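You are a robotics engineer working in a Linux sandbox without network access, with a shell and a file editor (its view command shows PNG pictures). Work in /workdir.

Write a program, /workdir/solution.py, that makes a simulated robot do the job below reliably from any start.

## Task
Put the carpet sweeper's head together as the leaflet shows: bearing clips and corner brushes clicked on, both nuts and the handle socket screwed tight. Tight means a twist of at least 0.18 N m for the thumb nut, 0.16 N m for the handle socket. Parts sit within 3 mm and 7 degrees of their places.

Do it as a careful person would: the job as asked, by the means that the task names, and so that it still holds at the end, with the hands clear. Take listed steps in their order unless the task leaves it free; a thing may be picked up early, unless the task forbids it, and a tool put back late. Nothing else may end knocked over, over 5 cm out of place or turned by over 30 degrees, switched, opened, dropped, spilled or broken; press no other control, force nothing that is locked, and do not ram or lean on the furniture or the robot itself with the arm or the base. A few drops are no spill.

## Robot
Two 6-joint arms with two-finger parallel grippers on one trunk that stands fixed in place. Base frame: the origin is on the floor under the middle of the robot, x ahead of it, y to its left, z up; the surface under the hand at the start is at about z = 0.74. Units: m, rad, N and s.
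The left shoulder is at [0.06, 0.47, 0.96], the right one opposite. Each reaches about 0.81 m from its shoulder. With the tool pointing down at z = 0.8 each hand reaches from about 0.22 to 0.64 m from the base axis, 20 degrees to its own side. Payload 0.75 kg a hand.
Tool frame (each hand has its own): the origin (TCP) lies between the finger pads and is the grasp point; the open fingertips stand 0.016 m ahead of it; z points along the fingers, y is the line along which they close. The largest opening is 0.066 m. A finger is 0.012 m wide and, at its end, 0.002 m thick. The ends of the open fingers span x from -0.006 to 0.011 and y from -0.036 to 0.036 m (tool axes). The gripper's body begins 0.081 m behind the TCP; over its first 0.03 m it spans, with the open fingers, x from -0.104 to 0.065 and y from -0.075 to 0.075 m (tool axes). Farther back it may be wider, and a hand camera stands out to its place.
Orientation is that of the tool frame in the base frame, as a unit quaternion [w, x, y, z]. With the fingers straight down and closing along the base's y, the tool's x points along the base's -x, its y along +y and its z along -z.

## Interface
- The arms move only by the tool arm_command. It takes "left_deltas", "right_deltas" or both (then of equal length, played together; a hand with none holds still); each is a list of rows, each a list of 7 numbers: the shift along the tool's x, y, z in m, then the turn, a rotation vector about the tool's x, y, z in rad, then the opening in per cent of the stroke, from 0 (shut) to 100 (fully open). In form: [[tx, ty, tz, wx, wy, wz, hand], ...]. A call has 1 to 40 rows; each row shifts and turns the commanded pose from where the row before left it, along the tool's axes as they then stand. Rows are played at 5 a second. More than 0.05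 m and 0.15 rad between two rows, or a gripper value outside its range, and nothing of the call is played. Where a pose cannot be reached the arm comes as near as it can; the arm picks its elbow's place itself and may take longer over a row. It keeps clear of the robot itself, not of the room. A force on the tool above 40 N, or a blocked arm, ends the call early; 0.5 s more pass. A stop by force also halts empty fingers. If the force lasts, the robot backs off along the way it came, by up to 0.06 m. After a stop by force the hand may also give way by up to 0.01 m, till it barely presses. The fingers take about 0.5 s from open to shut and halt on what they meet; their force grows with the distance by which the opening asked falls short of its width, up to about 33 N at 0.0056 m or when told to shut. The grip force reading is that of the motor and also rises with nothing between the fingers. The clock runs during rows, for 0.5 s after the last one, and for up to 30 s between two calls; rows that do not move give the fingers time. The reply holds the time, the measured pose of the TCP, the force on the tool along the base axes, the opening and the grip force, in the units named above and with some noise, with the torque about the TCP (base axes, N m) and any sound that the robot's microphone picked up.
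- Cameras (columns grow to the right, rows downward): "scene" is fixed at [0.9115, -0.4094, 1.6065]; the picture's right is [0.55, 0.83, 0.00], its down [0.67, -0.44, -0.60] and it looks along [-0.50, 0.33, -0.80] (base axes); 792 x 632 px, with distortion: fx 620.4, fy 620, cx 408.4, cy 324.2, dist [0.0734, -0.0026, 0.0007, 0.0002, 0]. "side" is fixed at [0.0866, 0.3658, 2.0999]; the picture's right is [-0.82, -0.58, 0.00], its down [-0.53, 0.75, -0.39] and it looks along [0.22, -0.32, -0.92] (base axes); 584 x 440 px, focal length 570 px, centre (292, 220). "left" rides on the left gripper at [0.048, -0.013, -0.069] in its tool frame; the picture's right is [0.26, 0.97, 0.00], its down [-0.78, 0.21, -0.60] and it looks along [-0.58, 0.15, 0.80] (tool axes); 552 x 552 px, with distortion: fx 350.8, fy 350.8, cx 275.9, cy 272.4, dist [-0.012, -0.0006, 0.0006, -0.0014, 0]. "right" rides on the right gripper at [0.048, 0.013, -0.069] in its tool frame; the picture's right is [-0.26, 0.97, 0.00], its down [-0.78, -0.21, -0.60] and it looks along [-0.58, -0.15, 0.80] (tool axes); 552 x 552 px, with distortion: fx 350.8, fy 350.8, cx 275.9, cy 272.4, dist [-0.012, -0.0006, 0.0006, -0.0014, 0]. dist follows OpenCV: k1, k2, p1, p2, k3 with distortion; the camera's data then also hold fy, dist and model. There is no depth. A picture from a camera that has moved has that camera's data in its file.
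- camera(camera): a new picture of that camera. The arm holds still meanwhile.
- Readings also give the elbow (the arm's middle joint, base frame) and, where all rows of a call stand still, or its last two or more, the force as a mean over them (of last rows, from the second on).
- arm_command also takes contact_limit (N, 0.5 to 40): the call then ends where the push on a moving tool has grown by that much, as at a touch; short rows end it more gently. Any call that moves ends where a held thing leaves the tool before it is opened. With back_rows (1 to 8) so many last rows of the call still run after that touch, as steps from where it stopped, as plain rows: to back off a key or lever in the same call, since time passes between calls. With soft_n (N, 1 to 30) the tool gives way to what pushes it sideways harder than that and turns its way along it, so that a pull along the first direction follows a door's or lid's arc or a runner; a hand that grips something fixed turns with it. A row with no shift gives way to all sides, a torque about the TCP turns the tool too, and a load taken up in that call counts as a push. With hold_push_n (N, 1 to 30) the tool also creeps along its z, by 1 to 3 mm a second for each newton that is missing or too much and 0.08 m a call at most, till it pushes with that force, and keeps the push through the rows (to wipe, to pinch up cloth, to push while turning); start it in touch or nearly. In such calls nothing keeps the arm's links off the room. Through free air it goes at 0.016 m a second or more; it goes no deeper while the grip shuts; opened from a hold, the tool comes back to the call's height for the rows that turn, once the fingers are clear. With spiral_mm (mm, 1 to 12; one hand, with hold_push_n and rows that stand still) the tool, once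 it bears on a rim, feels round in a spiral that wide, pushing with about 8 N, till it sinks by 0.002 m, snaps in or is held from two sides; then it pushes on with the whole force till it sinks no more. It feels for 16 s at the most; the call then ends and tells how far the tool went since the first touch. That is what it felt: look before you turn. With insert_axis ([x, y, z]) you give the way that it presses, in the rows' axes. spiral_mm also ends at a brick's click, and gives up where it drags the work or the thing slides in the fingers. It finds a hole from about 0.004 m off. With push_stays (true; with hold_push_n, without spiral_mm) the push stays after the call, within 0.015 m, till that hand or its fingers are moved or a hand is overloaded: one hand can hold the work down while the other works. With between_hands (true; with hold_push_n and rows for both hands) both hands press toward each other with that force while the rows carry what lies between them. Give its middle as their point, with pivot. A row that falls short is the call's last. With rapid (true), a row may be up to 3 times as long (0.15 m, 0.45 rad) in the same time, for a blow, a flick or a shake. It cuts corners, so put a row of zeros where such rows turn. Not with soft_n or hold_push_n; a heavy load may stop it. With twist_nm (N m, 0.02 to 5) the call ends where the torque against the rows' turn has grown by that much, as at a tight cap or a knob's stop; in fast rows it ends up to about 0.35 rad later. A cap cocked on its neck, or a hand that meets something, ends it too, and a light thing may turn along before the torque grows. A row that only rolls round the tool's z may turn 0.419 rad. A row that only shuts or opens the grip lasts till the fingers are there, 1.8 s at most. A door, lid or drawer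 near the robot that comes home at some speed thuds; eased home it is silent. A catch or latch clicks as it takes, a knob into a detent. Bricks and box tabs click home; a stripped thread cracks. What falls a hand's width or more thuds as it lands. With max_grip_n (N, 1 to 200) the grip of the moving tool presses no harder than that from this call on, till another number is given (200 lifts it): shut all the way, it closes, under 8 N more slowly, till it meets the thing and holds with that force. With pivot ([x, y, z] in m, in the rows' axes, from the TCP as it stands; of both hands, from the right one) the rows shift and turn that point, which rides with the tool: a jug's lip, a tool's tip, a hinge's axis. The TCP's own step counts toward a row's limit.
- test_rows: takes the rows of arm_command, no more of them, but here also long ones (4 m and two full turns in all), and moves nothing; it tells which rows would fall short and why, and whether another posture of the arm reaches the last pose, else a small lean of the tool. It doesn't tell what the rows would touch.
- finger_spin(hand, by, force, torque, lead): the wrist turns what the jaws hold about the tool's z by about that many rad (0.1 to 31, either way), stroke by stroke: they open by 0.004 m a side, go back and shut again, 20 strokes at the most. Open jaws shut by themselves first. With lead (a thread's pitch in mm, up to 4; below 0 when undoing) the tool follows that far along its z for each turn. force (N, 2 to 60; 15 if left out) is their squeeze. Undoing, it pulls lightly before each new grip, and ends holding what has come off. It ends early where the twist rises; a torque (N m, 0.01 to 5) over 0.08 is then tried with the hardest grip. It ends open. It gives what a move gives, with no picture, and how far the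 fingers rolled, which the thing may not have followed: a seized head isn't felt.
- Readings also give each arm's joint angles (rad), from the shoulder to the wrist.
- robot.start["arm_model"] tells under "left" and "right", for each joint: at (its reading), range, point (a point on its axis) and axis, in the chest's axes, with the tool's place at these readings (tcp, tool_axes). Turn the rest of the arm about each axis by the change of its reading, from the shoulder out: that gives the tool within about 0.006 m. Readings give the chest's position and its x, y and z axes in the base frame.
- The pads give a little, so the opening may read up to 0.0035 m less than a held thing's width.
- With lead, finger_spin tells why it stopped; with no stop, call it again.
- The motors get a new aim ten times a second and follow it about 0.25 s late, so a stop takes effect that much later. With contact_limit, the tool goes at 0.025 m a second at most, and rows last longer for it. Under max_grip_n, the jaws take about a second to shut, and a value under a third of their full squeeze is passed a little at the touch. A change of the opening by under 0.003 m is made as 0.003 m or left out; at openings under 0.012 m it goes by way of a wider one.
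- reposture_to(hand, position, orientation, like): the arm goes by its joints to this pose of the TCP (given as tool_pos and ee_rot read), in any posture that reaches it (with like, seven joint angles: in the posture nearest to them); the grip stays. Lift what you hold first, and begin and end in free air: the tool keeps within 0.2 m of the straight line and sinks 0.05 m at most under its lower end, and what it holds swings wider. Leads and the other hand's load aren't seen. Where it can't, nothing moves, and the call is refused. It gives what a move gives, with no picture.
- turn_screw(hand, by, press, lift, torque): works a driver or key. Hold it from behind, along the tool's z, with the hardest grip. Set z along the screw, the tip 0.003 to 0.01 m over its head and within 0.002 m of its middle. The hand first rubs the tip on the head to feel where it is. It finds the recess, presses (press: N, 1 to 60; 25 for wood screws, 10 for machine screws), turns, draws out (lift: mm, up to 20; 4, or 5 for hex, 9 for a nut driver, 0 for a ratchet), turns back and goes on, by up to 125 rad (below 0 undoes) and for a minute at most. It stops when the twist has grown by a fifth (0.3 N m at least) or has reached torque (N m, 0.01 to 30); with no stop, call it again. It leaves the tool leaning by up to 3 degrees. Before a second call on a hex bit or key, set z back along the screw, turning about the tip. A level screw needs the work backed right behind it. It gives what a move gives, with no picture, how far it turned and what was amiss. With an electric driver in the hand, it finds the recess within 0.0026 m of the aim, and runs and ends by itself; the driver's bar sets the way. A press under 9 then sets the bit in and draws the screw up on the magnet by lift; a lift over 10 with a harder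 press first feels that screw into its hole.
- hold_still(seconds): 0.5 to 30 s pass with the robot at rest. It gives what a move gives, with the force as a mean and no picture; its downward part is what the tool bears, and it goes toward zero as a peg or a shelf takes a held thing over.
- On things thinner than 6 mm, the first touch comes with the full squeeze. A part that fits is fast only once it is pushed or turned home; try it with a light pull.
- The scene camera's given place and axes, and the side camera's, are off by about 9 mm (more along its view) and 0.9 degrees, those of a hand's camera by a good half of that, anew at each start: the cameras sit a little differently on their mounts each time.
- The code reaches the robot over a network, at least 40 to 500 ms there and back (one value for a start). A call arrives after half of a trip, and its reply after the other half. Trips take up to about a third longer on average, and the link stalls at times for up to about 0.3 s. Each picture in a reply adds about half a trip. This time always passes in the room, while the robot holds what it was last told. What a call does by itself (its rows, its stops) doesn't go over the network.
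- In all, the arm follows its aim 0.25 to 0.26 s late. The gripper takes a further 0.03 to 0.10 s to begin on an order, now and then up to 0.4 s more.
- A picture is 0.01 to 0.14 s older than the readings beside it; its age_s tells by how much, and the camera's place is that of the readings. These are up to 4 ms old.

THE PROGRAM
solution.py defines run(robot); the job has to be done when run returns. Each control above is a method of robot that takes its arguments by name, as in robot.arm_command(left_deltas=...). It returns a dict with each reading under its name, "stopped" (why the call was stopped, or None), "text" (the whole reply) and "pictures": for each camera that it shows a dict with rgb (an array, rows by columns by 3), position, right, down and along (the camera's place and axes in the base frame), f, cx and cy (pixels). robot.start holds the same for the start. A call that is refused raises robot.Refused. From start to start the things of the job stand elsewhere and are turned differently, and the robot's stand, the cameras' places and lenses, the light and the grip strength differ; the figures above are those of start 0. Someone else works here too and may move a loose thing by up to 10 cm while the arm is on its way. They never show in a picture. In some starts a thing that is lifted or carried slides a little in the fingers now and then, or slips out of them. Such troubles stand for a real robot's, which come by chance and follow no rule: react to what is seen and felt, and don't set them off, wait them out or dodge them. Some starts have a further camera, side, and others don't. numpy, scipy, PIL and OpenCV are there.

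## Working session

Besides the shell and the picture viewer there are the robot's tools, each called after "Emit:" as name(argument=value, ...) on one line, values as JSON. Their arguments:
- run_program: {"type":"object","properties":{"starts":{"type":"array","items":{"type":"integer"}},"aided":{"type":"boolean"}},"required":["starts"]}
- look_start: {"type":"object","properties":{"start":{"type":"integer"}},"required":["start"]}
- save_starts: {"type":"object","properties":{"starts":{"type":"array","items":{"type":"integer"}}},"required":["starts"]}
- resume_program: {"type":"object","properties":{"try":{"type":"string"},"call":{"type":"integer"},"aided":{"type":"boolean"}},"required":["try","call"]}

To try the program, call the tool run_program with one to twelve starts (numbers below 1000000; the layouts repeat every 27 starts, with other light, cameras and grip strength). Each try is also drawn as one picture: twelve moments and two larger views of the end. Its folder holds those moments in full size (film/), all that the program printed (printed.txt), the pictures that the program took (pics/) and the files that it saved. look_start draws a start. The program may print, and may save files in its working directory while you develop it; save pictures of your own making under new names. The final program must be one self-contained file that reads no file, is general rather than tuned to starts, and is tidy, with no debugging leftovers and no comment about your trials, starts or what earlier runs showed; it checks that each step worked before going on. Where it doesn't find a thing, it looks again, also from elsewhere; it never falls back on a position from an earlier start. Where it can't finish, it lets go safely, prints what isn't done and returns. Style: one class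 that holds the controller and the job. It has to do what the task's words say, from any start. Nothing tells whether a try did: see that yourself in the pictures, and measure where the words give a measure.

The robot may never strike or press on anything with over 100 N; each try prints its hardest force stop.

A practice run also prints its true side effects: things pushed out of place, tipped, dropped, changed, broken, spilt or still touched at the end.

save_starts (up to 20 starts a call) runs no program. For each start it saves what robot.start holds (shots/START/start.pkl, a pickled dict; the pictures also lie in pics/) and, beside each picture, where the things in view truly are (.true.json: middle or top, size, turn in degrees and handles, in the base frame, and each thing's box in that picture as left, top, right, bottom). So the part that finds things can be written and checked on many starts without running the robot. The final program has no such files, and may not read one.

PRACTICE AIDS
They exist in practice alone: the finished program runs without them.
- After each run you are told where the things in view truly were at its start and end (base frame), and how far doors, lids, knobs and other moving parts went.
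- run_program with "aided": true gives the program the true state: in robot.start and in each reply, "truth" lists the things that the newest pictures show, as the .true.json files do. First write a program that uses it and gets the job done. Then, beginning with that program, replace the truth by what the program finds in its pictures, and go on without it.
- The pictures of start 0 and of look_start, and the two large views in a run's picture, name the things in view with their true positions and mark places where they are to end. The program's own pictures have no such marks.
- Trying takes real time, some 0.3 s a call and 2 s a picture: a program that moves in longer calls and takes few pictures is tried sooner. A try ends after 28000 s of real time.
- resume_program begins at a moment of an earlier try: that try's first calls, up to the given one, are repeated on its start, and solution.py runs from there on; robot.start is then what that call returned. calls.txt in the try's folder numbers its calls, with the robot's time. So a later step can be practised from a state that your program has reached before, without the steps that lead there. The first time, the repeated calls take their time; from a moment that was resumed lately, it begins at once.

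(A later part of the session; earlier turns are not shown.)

View /workdir/v/a.png

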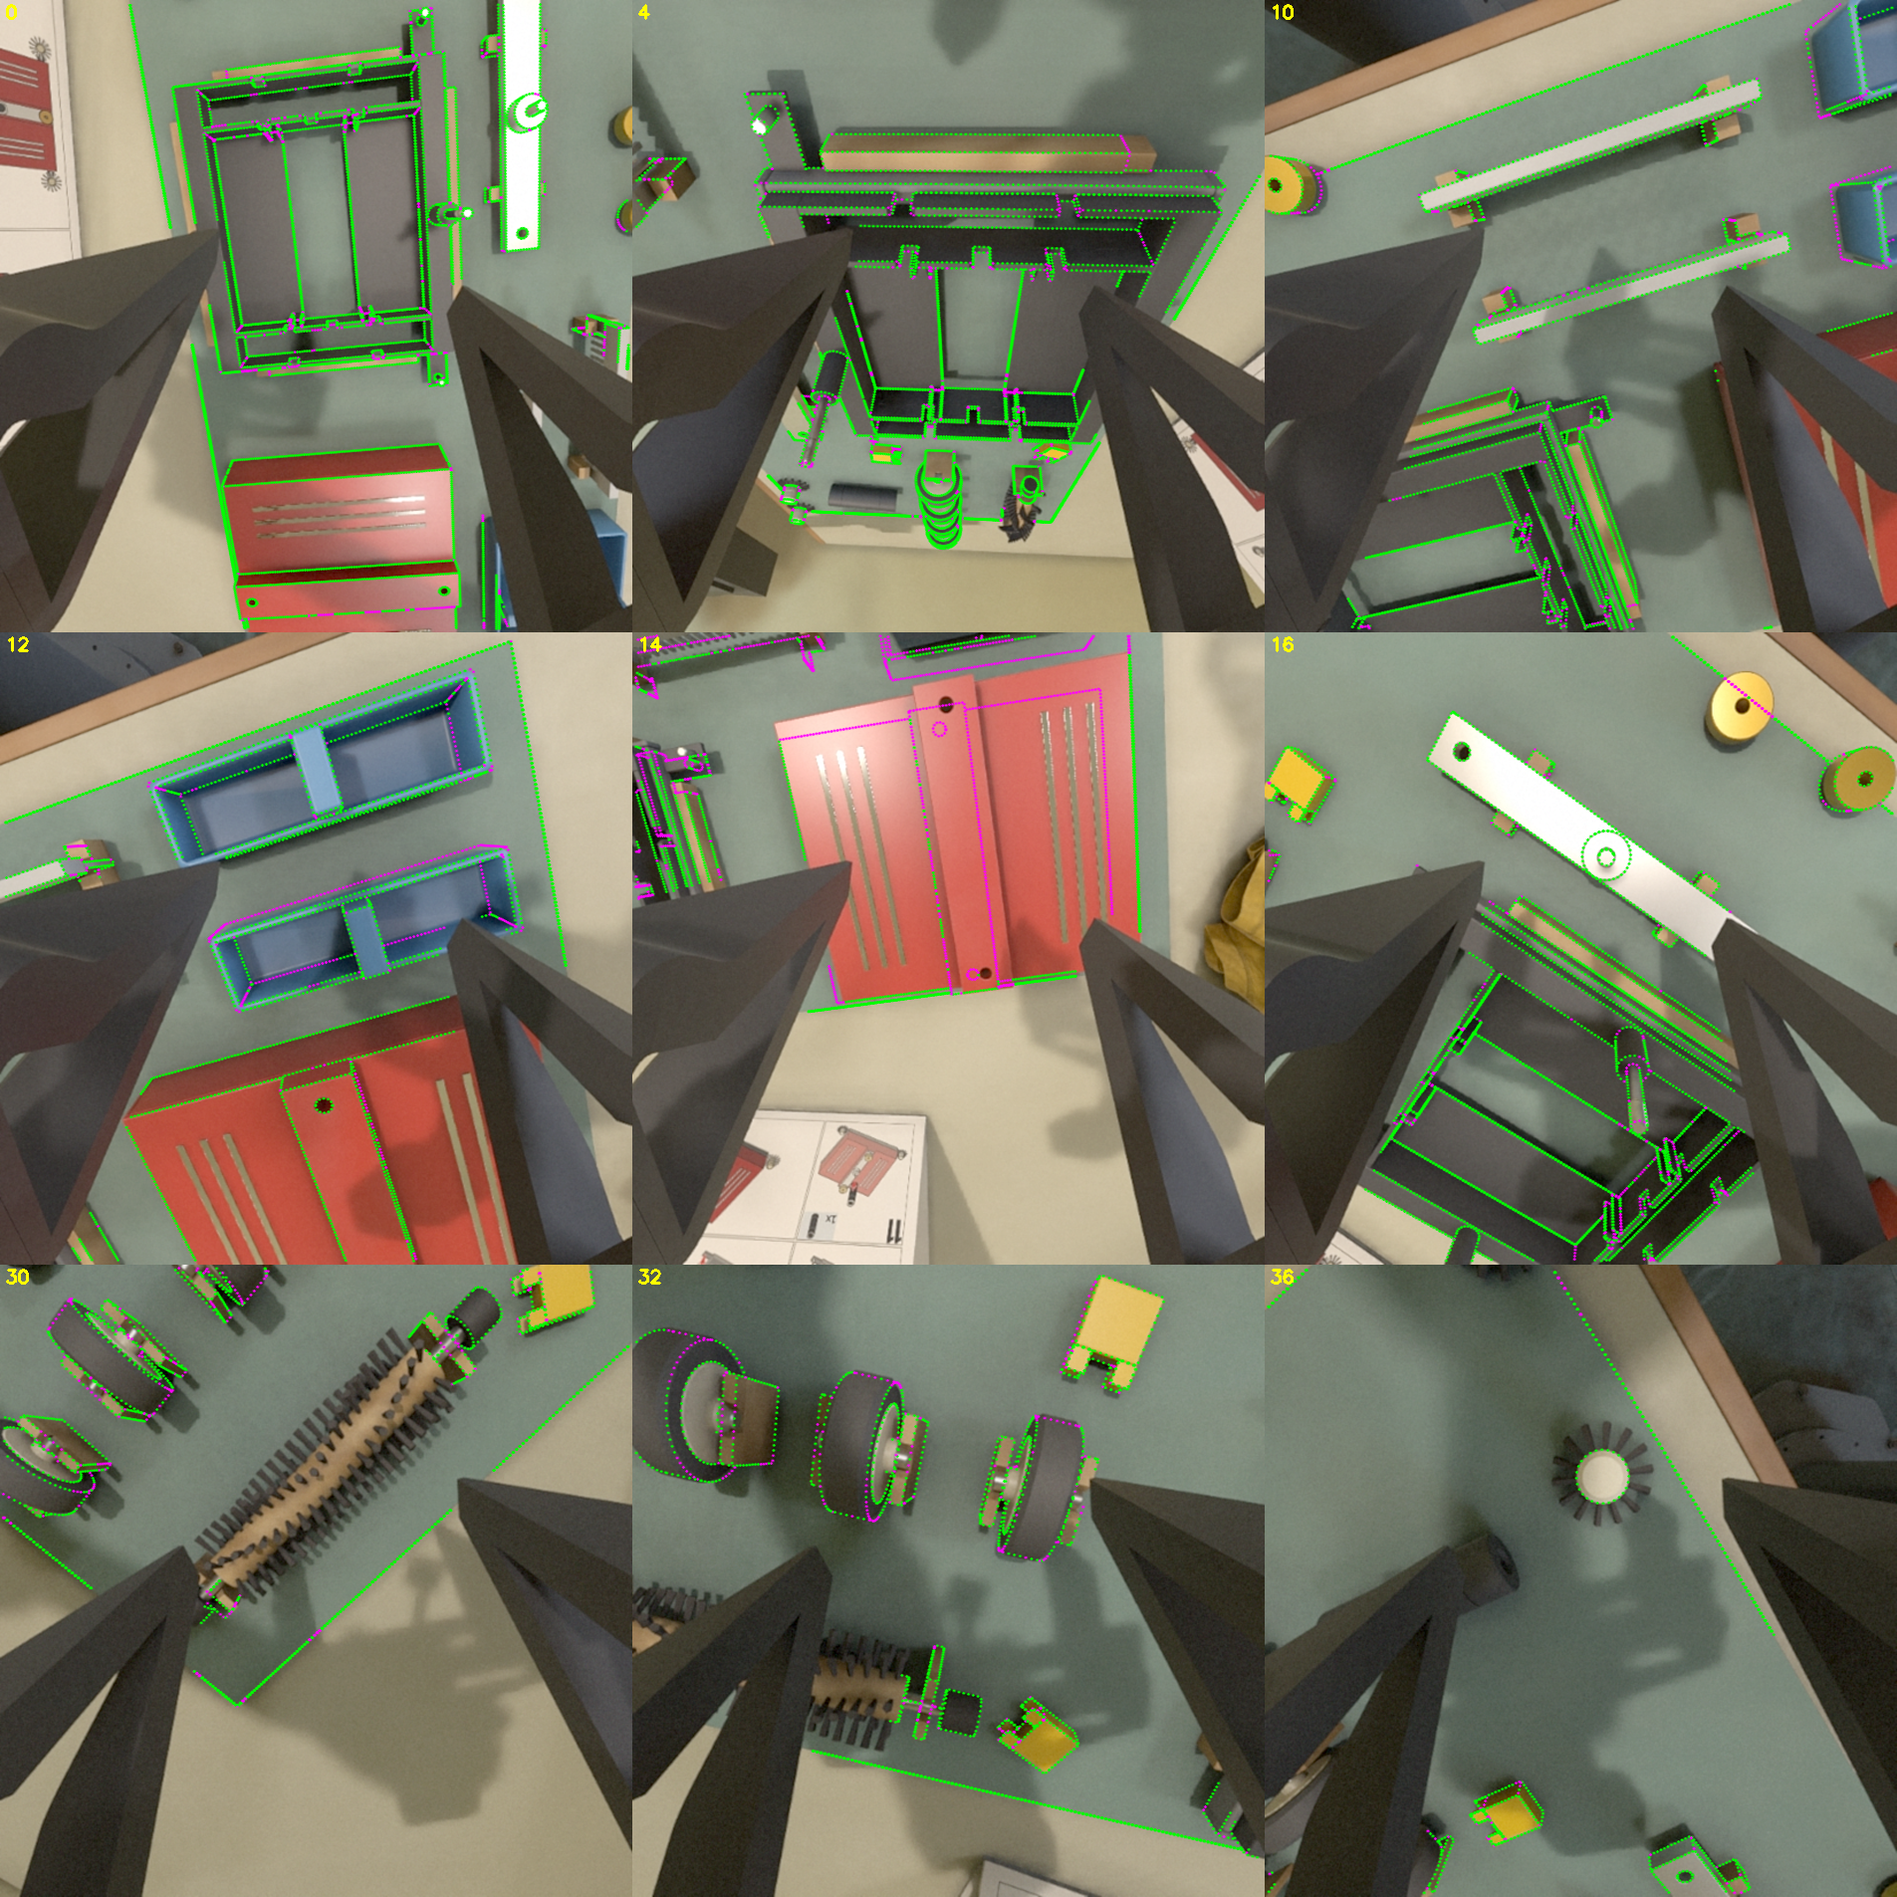

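```bash
cd /workdir; ls; wc -l src/* tools/*; ls runs
```

```text
pics
runs
shots
solution.py
src
start0
tools
v
      0 src/__pycache__
     69 src/dev.py
     95 src/kin.py
    283 src/vision.py
     19 tools/ba0.py
      9 tools/cam.py
      4 tools/crop.py
     18 tools/draw.py
      5 tools/dump.py
     48 tools/fit0.py
     60 tools/fit1.py
     45 tools/models0.py
     10 tools/mos.py
      6 tools/tri.py
     13 tools/zoom.py
    684 total
003_start0
004_start0
005_start3
006_start3wc: src/__pycache__: Is a directory
```

```bash
cd /workdir; cat src/kin.py src/dev.py; cat solution.py
```

```text
import math
import numpy as np
import cv2

def rot(v):
    """Rotation matrix of a rotation vector."""
    return cv2.Rodrigues(np.asarray(v, float).reshape(3))[0]

def rotvec(R):
    """Rotation vector of a rotation matrix."""
    v = np.array([R[2, 1] - R[1, 2], R[0, 2] - R[2, 0], R[1, 0] - R[0, 1]]) / 2
    s, c = np.linalg.norm(v), (np.trace(R) - 1) / 2
    if s < 1e-4 and c < 0:
        return cv2.Rodrigues(np.ascontiguousarray(R, float))[0].ravel()
    return v * (math.atan2(s, c) / s) if s > 1e-12 else v

def rx(a):
    c, s = math.cos(a), math.sin(a)
    return np.array([[1, 0, 0], [0, c, -s], [0, s, c]])

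def ry(a):
    c, s = math.cos(a), math.sin(a)
    return np.array([[c, 0, s], [0, 1, 0], [-s, 0, c]])

def rz(a):
    c, s = math.cos(a), math.sin(a)
    return np.array([[c, -s, 0], [s, c, 0], [0, 0, 1]])

def pose(p=(0, 0, 0), R=None):
    T = np.eye(4)
    T[:3, 3] = p
    if R is not None:
        T[:3, :3] = R
    return T

def inv(T):
    return pose(-T[:3, :3].T @ T[:3, 3], T[:3, :3].T)

def apply(T, P):
    return np.asarray(P, float) @ T[:3, :3].T + T[:3, 3]

def unit(v):
    v = np.asarray(v, float)
    return v / (np.linalg.norm(v, axis=-1, keepdims=True) + 1e-12)

def quat_matrix(q):
    w, x, y, z = unit(q)
    return np.array([[1 - 2 * (y * y + z * z), 2 * (x * y - w * z), 2 * (x * z + w * y)],
                     [2 * (x * y + w * z), 1 - 2 * (x * x + z * z), 2 * (y * z - w * x)],
                     [2 * (x * z - w * y), 2 * (y * z + w * x), 1 - 2 * (x * x + y * y)]])

def wrap(a):
    return (a + np.pi) % (2 * np.pi) - np.pi

UPPER, FORE, HAND = math.hypot(0.3, 0.06), 0.3, 0.2
CRANK = math.atan2(0.06, 0.3)
SHOULDER = {'left': np.array([0.06, 0.47, 0.96]), 'right': np.array([0.06, -0.47, 0.96])}
SIGN = {'left': np.array([-1, 1, 1, -1, 1, -1.]), 'right': np.ones(6)}
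LOW = np.array([-3.05, -1.81, CRANK, -3.05, -1.83, -3.05])
HIGH = np.array([3.05, 1.22, 3.1, 3.05, 2.19, 3.05])
FLANGE = ry(np.pi / 2)

def chain(hand, q):
    """Tool pose, and the points and axes of the six joints."""
    s = SHOULDER[hand]
    R0 = rz(q[0])
    elbow = s + R0 @ ry(q[1]) @ np.array([0.06, 0, 0.3])
    R2 = R0 @ ry(q[1] + q[2] - np.pi / 2)
    wrist = elbow + R2[:, 0] * FORE
    R3 = R2 @ rx(q[3])
    R4 = R3 @ ry(q[4])
    T = pose(wrist + R4[:, 0] * HAND, R4 @ rx(q[5]) @ FLANGE)
    return T, np.array([s, s, elbow, wrist, wrist, wrist]), np.array([R0[:, 2], R0[:, 1], R0[:, 1], R2[:, 0], R3[:, 1], R4[:, 0]])

def fk(hand, q):
    return chain(hand, q)[0]

def jacobian(hand, q):
    T, P, A = chain(hand, q)
    return np.vstack([np.cross(A, T[:3, 3] - P).T, A.T])

def stretch(hand, T):
    return np.linalg.norm(T[:3, 3] - HAND * T[:3, 2] - SHOULDER[hand])

def ik(hand, T):
    """Joint angles for a tool pose, with the elbow up; None if out of reach."""
    w = T[:3, 3] - HAND * T[:3, 2] - SHOULDER[hand]
    d = math.sqrt(w @ w)
    if not 0.12 < d < UPPER + FORE:
        return None
    bend = math.acos((d * d - UPPER ** 2 - FORE ** 2) / (2 * UPPER * FORE))
    rise = math.asin(w[2] / d) + math.atan2(FORE * math.sin(bend), UPPER + FORE * math.cos(bend))
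    q0, q1, q2 = math.atan2(w[1], w[0]), np.pi / 2 - CRANK - rise, bend + CRANK
    M = (rz(q0) @ ry(q1 + q2 - np.pi / 2)).T @ T[:3, :3] @ FLANGE.T
    return np.array([q0, q1, q2, math.atan2(M[1, 0], -M[2, 0]), math.acos(min(1, max(-1, M[0, 0]))), math.atan2(M[0, 1], M[0, 2])])
import pickle, time
import numpy as np
from kin import *
np.set_printoptions(precision=4,suppress=True,linewidth=170)
CAM={'left':pose([0.0478,-0.0128,-0.0692],np.array([[0.2557,0.9667,0],[-0.776,0.205,-0.5966],[-0.5766,0.1535,0.8025]]).T),
     'right':pose([0.0478,0.0128,-0.0692],np.array([[-0.2557,0.9667,0],[-0.776,-0.205,-0.5966],[-0.5766,-0.1535,0.8025]]).T)}
for h in CAM: CAM[h][:3,:3]=rot(rotvec(CAM[h][:3,:3]))
HULL=np.array([[x,y,z] for x in(-0.104,0.065) for y in(-.075,.075) for z in(-.081,-.13)]+[[0,.036,.016],[0,-.036,.016]])
def tool(p,tilt,head,roll=0):
    "tool leaning by tilt toward heading; roll 0: camera underneath"
    return pose(p,rz(head)@ry(np.pi-tilt)@rz(roll))
def reachable(h,T,m=0.598):
    q=ik(h,T)
    return q is not None and stretch(h,T)<m and np.all(q>LOW+.05) and np.all(q<HIGH-.05) and q[4]>0.15
def look_pose(h,target,dirn,dist,zmin=0.85):
    best=None; rng=np.random.default_rng(0); target=np.array(target); dirn=unit(dirn)
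    for i in range(6000):
        a=unit(dirn+rng.normal(size=3)*rng.choice([.05,.2,.5])); d=dist*np.exp(rng.normal()*.2)
        r=rng.uniform(-np.pi,np.pi)
        x=unit(np.cross(a,[.01,.02,1])); R=np.array([x,np.cross(a,x),a]).T@rz(r)@rx(-0.25)
        T=pose(target-a*d,R)@inv(CAM[h])
        if apply(T,HULL)[:,2].min()<zmin or not reachable(h,T): continue
        q=ik(h,T)
        c=(1-a@dirn)*8+np.log(d/dist)**2*4+0.01*q[5]**2+0.02*q[3]**2
        if best is None or c<best[0]: best=(c,T)
    return best[1]
class Dev:
    def __init__(s,robot):
        s.robot=robot; s.r=robot.start; s.log=[]; s.g={}
        s.cmd={h:s.meas(h) for h in('left','right')}
        for h in s.cmd: s.g[h]=min(100,s.r[h+'_width']/0.066*100)
    def meas(s,h): return pose(s.r[h+'_tool_pos'],quat_matrix(s.r[h+'_ee_rot']))
    def qm(s,h): return np.delete(s.r[h+'_joint angles'],2)*SIGN[h]
    def rows(s,h,Ts,g):
        rows=[];C=s.cmd[h]
        for T in Ts:
            D=inv(C)@T; rows.append([float(x) for x in [*D[:3,3],*rotvec(D[:3,:3]),g]]); C=T
        return rows
    def play(s,h,Ts,g=None,quiet=False,**kw):
        if g is not None: s.g[h]=g
        for i in range(0,len(Ts),40):
            rows=s.rows(h,Ts[i:i+40],s.g[h])
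            s.r=s.robot.arm_command(**{h+'_deltas':rows},**kw); s.cmd[h]=Ts[i:i+40][-1]
            s.log.append(dict(kind='move',h=h,cmd=s.cmd[h],r={k:v for k,v in s.r.items() if k!='pictures'}))
            if s.r['stopped']: break
        M=s.meas(h)
        if not quiet: print(h,'t',s.r['time'],'at',M[:3,3],'err',(M[:3,3]-s.cmd[h][:3,3])*1e3,np.degrees(rotvec(M[:3,:3]@s.cmd[h][:3,:3].T)).round(2),'F',s.r[h+'_force'],'w',s.r[h+'_width'],s.r['stopped'] or '',s.extra())
        return s.r
    def extra(s):
        std=('time','left_','right_','chest','left joints','right joints')
        return [l for l in s.r['text'].split('\n') if not l.startswith(std)]
    def joint(s,h,T,g=None,**kw):
        q0=ik(h,s.cmd[h]); q1=ik(h,T); n=1
        while True:
            Ts=[fk(h,q0+(q1-q0)*(i+1)/n) for i in range(n)]
            r=np.array(s.rows(h,Ts,0))
            if np.linalg.norm(r[:,:3],axis=1).max()<0.04 and np.linalg.norm(r[:,3:6],axis=1).max()<0.14: break
            n+=1
        return s.play(h,Ts+[Ts[-1]],g,**kw)
    def line(s,h,T,g=None,step=0.02,hold=1,**kw):
        A=s.cmd[h]; w=rotvec(A[:3,:3].T@T[:3,:3]); d=T[:3,3]-A[:3,3]
        n=int(max(np.linalg.norm(d)/step,np.linalg.norm(w)/0.12))+1
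        Ts=[pose(A[:3,3]+d*(i+1)/n,A[:3,:3]@rot(w*(i+1)/n)) for i in range(n)]
        return s.play(h,Ts+[T]*hold,g,**kw)
    def pic(s,c,tag=''):
        r=s.robot.camera(camera=c); p=r['pictures'][c]
        s.log.append(dict(kind='pic',c=c,tag=tag,pic=p,r={k:v for k,v in s.r.items() if k!='pictures'},truth=r.get('truth')))
        return p
    def save(s): pickle.dump(s.log,open('log.pkl','wb'))
import sys; sys.path.insert(0,'/workdir/src')
from dev import *
def run(robot):
    d=Dev(robot); h='left'
    d.joint('right',look_pose('right',[0.45,0.0,0.78],[.3,1,-.6],0.22,.83))
    S=np.array([0.425,0.025,0.80])
    d.joint(h,tool(S+[0,0,.08],0.0,-0.7)); d.pic(h); 
    d.line(h,tool(S+[0,0,.01],0.0,-0.7),contact_limit=15); d.pic(h); d.pic('right')
    d.play(h,[d.cmd[h]]*3,0); d.pic('right')
    for i in range(3):
        d.line(h,pose([0,0,.008])@d.cmd[h],hold=3); d.pic('right')
    d.line(h,pose([0,0,-.024])@d.cmd[h],hold=3); d.play(h,[d.cmd[h]]*3,100)
    d.line(h,pose([0,0,.08])@d.cmd[h],hold=3);d.pic('right')
    d.save()
```

```bash
cd /workdir; cat src/vision.py
```

```text
import numpy as np
import cv2
from kin import *

BOX = -1

def box(x, y, z, colour, edges=True):
    """A block between the given bounds, in mm."""
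    b = np.array([x, y, z], float) / 1000
    return BOX, b.mean(1), np.abs(b[:, 1] - b[:, 0]) / 2, colour, edges

def cylinder(axis, span, radius, colour, at=(0, 0), edges=True):
    """A cylinder along an axis (0, 1 or 2), in mm; at holds its two other coordinates."""
    centre = np.insert(np.array(at, float), axis, np.mean(span)) / 1000
    half = np.insert(np.full(2, float(radius)), axis, abs(span[1] - span[0]) / 2) / 1000
    return axis, centre, half, colour, edges


class Shape:
    """A rigid thing made of blocks and cylinders, with points along its edges."""

    def __init__(self, solids, step=0.002):
        self.kind = np.array([s[0] for s in solids])
        self.centre = np.array([s[1] for s in solids])
        self.half = np.array([s[2] for s in solids])
        self.colour = np.array([s[3] for s in solids])
        self.sharp = np.array([s[4] for s in solids])
        self.round = (self.kind[:, None] != BOX) & (np.arange(3) != self.kind[:, None])
        self.step = step
        self.low, self.high = (self.centre - self.half).min(0), (self.centre + self.half).max(0)
        found = [(np.full(len(u), i), u, t, a, b) for i in np.flatnonzero(self.sharp) for u, t, a, b in self._creases(i)]
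        solid, u, tangent, a, b = (np.concatenate(v) for v in zip(*found))
        P = self.centre[solid] + u * self.half[solid]
        over_a, over_b = (self.filling(P + 2e-4 * d) for d in (a - b, b - a))
        seam = ((over_a >= 0) != (over_b >= 0)) & (np.maximum(over_a, over_b) == self.colour[solid])
        seam &= self.filling(P + 2e-4 * (a + b)) < 0
        keep = ~seam & ((over_a < 0) | (over_b < 0))
        self.creases = solid[keep], u[keep], tangent[keep]

    def _spaced(self, half):
        n = max(1, round(2 * half / self.step))
        return (np.arange(n) + 0.5) / n * 2 - 1

    def _creases(self, i):
        E, k = np.eye(3), self.kind[i]
        if k == BOX:
            for k in range(3):
                s = self._spaced(self.half[i, k])[:, None]
                for a in (E[k - 1], -E[k - 1]):
                    for b in (E[k - 2], -E[k - 2]):
                        yield s * E[k] + a + b, 0 * s + E[k], 0 * s + a, 0 * s + b
        else:
            s = np.pi * self._spaced(max(np.pi * self.half[i, k - 1], 5 * self.step))[:, None]
            out = np.cos(s) * E[k - 1] + np.sin(s) * E[k - 2]
            for a in (E[k], -E[k]):
                yield out + a, np.cross(E[k], out), 0 * s + a, out

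    def filling(self, P, margin=0.0):
        """Colour of the solid that each point lies in, or -1."""
        u = (P[:, None] - self.centre) / (self.half + margin)
        inside = (np.abs(u).max(2) < 1) & ((u * u * self.round).sum(2) < 1)
        return np.where(inside.any(1), self.colour[inside.argmax(1)], -1)

    def distance(self, P):
        """Distance of each point from the shape, 0 within it."""
        d = np.abs(P[:, None] - self.centre)
        flat = np.maximum(d - self.half, 0) * ~self.round
        radial = np.maximum(np.linalg.norm(d * self.round, axis=2) - (self.half * self.round).max(1), 0)
        return np.sqrt((flat ** 2).sum(2) + radial ** 2).min(1)

    def edges(self, eye):
        """Creases and the cylinders' outlines as seen from eye: solid, unit coordinates, tangent."""
        parts, E = [self.creases], np.eye(3)
        for i in np.flatnonzero((self.kind != BOX) & self.sharp):
            k = self.kind[i]
            v = (eye - self.centre[i]) / self.half[i] * self.round[i]
            d2 = v @ v
            if d2 > 1.05:
                s = self._spaced(self.half[i, k])[:, None]
                for side in (-1, 1):
                    out = (v + side * np.sqrt(d2 - 1) * np.cross(E[k], v)) / d2
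                    parts.append((np.full(len(s), i), s * E[k] + out, 0 * s + E[k]))
        return [np.concatenate(v) for v in zip(*parts)]

    def cast(self, eye, rays, shrink=0.0):
        """For each ray, how many of its lengths away it meets the shape, and in which solid."""
        rays = np.where(np.abs(rays) < 1e-9, 1e-9, rays)
        depth, solid = np.full(len(rays), np.inf), np.zeros(len(rays), int)
        a, b = (self.low - eye) / rays, (self.high - eye) / rays
        near = np.flatnonzero(np.maximum(np.minimum(a, b).max(1), 0) < np.maximum(a, b).min(1))
        if not len(near):
            return depth, solid
        half = np.maximum(self.half - shrink, 1e-5)
        o = (eye - self.centre) / half
        enter, leave = 0.0, np.inf
        for k in range(3):
            scale = half[:, k] / rays[near, k, None]
            enter = np.maximum(enter, -o[:, k] * scale - np.abs(scale))
            leave = np.minimum(leave, -o[:, k] * scale + np.abs(scale))
        c = np.flatnonzero(self.kind != BOX)
        if len(c):
            A = rays[near] ** 2 @ (self.round[c] / half[c] ** 2).T
            B = rays[near] @ (o[c] * self.round[c] / half[c]).T
            disc = B * B - A * ((o[c] ** 2 * self.round[c]).sum(1) - 1)
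            root = np.sqrt(np.maximum(disc, 0))
            enter[:, c] = np.maximum(enter[:, c], (-B - root) / A)
            leave[:, c] = np.minimum(leave[:, c], (-B + root) / A)
        enter = np.where(enter < leave, enter, np.inf)
        solid[near] = enter.argmin(1)
        depth[near] = enter.min(1)
        return depth, solid


class Body:
    """Something with a pose: a thing, or the camera of one picture."""

    def __init__(self, T, shape=None, name=''):
        self.T, self.shape, self.name = T, shape, name


class View(Body):
    """A picture, with its camera's pose and the pixels that the hand leaves free."""

    def __init__(self, picture):
        R = rot(rotvec(np.array([picture['right'], picture['down'], picture['along']]).T))
        super().__init__(pose(picture['position'], R))
        self.told = self.T.copy()
        self.f = np.array([picture['f'], picture.get('fy', picture['f'])])
        self.c = np.array([picture['cx'], picture['cy']]) - 0.0
        self.dist = np.array(picture.get('dist', [0] * 5), float)
        self.rgb = np.asarray(picture['rgb'])
        self.tone = cv2.GaussianBlur(np.log(self.rgb.astype(np.float32) + 22), (0, 0), 0.7)
        self.free = np.zeros(self.rgb.shape[:2], np.uint8)
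        self.free[3:-3, 3:-3] = 1

    def pixels(self, X):
        """Pixels of points given in the camera's axes."""
        p = X[:, :2] / np.maximum(X[:, 2:], 1e-3)
        x, y = p.T
        r2 = np.minimum(x * x + y * y, 4)
        k1, k2, p1, p2 = self.dist[:4]
        p = p * (1 + k1 * r2 + k2 * r2 * r2)[:, None]
        p += np.stack([2 * p1 * x * y + p2 * (r2 + 2 * x * x), p1 * (r2 + 2 * y * y) + 2 * p2 * x * y], 1)
        return p * self.f + self.c

    def project(self, P):
        return self.pixels(apply(inv(self.T), np.atleast_2d(P)))

    def rays(self, uv):
        """Directions through pixels, in the base frame."""
        uv = np.atleast_2d(uv).astype(float)
        X = np.ones((len(uv), 3))
        X[:, :2] = (uv - self.c) / self.f
        for _ in range(2):
            X[:, :2] += (uv - self.pixels(X)) / self.f
        return X @ self.T[:3, :3].T

    def on_level(self, uv, z):
        d = self.rays(uv)
        return self.T[:3, 3] + d * ((z - self.T[2, 3]) / np.minimum(d[:, 2:], -1e-3))

    def is_free(self, uv):
        h, w = self.free.shape
        u, v = np.clip(uv + 0.5, 0, [w - 1, h - 1]).astype(int).T
        return self.free[v, u] > 0

    def cast(self, bodies, rays, shrink=0.0):
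        """Depth, colour and number of the body that each ray meets first."""
        depth, colour, which = np.full(len(rays), np.inf), np.full(len(rays), -1), np.full(len(rays), -1)
        for i, b in enumerate(bodies):
            d, solid = b.shape.cast(apply(inv(b.T), self.T[:3, 3]), rays @ b.T[:3, :3], shrink)
            nearer = d < depth
            depth[nearer], colour[nearer], which[nearer] = d[nearer], b.shape.colour[solid[nearer]], i
        return depth, colour, which


def sample(image, uv):
    return cv2.remap(image, uv[..., 0].astype(np.float32), uv[..., 1].astype(np.float32), cv2.INTER_LINEAR, borderMode=cv2.BORDER_REPLICATE)


class Edges:
    """The edge points of a body that a view should show, and the picture's edges near each."""

    def __init__(self, view, body, others, reach, spacing=2.5):
        self.view, self.body, shape = view, body, body.shape
        M = inv(view.T) @ body.T
        solid, u, tangent = shape.edges(inv(M)[:3, 3])
        P = shape.centre[solid] + u * shape.half[solid]
        X = apply(M, P)
        uv = view.pixels(X)
        along = (view.pixels(X + 1e-4 * tangent @ M[:3, :3].T) - uv) * (shape.step / 1e-4)
        length = np.linalg.norm(along, axis=1)
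        turn = np.arange(len(P)) * 0.618034 % 1
        k = np.flatnonzero((X[:, 2] > 0.02) & view.is_free(uv) & (turn * spacing < length))
        scene = [body] + [b for b in others if b is not body]
        k = k[view.cast(scene, X[k] @ view.T[:3, :3].T, 1.5e-4)[0] > 1 - 6e-4 / X[k, 2]]
        self.solid, self.u, self.P, self.uv, along = solid[k], u[k], P[k], uv[k], unit(along[k])
        self.normal = along[:, ::-1] * [1, -1]
        self.count = len(k)
        if self.count:
            self.sides = [view.cast(scene, view.rays(self.uv + s * self.normal))[1] for s in (-1.5, 1.5)]
            self._search(along, reach)

    def _search(self, along, reach):
        steps = np.arange(-reach - 3, reach + 4)
        line = self.uv[:, None] + steps[:, None] * self.normal[:, None]
        tones = [sample(self.view.tone, line + s * along[:, None]) for s in (-1.5, 0, 1.5)]
        tone = sum(tones) / 3
        slope = np.linalg.norm(tone[:, 3:-1] - tone[:, 1:-3], axis=2)
        before, here, after = slope[:, :-2], slope[:, 1:-1], slope[:, 2:]
        cross = np.linalg.norm(tones[2] - tones[0], axis=2)[:, 3:-3]
        strength = np.maximum(here - 0.7 * cross - 0.03, 0) * (here >= before) * (here > after)
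        strength = strength / (strength + 0.15) * self.view.is_free(line[:, 3:-3].reshape(-1, 2)).reshape(here.shape)
        strength *= self._likely(line)
        offset = steps[3:-3] + 0.5 * (after - before) / np.maximum(2 * here - before - after, 1e-6)
        best = np.argsort(-strength, axis=1)[:, :2 + reach // 3]
        self.strength = np.take_along_axis(strength, best, 1)
        self.offset = np.clip(np.take_along_axis(offset, best, 1), -reach - 1, reach + 1)

    def _likely(self, line):
        return 1

    def linear(self, sigma):
        """Residuals, weights and their derivatives for the body's and the camera's pose."""
        M = inv(self.view.T) @ self.body.T
        X = apply(M, self.P)
        miss = ((self.view.pixels(X) - self.uv) * self.normal).sum(1)[:, None] - self.offset
        w = self.strength * np.exp(-0.5 * (miss / sigma) ** 2)
        total = w.sum(1)
        g = self.normal * self.view.f / X[:, 2:]
        g = np.column_stack([g, -(g * X[:, :2]).sum(1) / X[:, 2]])
        h = g @ M[:3, :3]
        return (w * miss).sum(1) / (total + 1e-9), total / (total + 0.12), np.hstack([h, np.cross(self.P, h)]), np.hstack([-g, np.cross(g, X)])

    def support(self):
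        """Share of the edge points that have an edge of the picture on them."""
        return self.linear(1.0)[1].mean() if self.count else 0.0


def step_of(d):
    return pose(d[:3], rot(d[3:]))

def gap(A, B):
    """The step that leads from pose A to pose B, in A's axes."""
    D = inv(A) @ B
    return np.concatenate([D[:3, 3], rotvec(D[:3, :3])])

def spread(T, shift, turn):
    """Prior of a pose: it lies within so many m and rad of T, along and about the base's axes."""
    W = np.zeros((6, 6))
    W[:3, :3] = T[:3, :3] / (np.ones(3) * shift)[:, None]
    W[3:, 3:] = T[:3, :3] / (np.ones(3) * turn)[:, None]
    return T.copy(), W.T @ W

def adjust(groups, priors, sigmas):
    """Move the bodies and cameras named in priors till the model's edges lie on the picture's."""
    at = {b: slice(6 * i, 6 * i + 6) for i, b in enumerate(priors)}
    for sigma in sigmas:
        H, g = np.zeros((6 * len(at),) * 2), np.zeros(6 * len(at))
        for b, (T, W) in priors.items():
            H[at[b], at[b]] += W
            g[at[b]] += W @ gap(T, b.T)
        for e in groups:
            if e.count:
                r, w, *J = e.linear(sigma)
                w = w / (4 * sigma ** 2)
                links = [(at[b], j) for b, j in zip((e.body, e.view), J) if b in at]
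                for a, Ja in links:
                    g[a] += Ja.T @ (w * r)
                    for b, Jb in links:
                        H[a, b] += Ja.T @ (w[:, None] * Jb)
        d = -np.linalg.solve(H, g)
        for b in at:
            b.T = b.T @ step_of(d[at[b]])
    return H

def fit(views, bodies, others, priors, reaches=(8, 3)):
    """Match the bodies' edges in the views, searching ever more narrowly."""
    for reach in reaches:
        groups = [Edges(v, b, others, reach) for v in views for b in bodies]
        sigmas = np.geomspace(max(reach / 2, 1), max(reach / 6, 0.8), 6)
        adjust(groups, priors, sigmas)
    return groups
```

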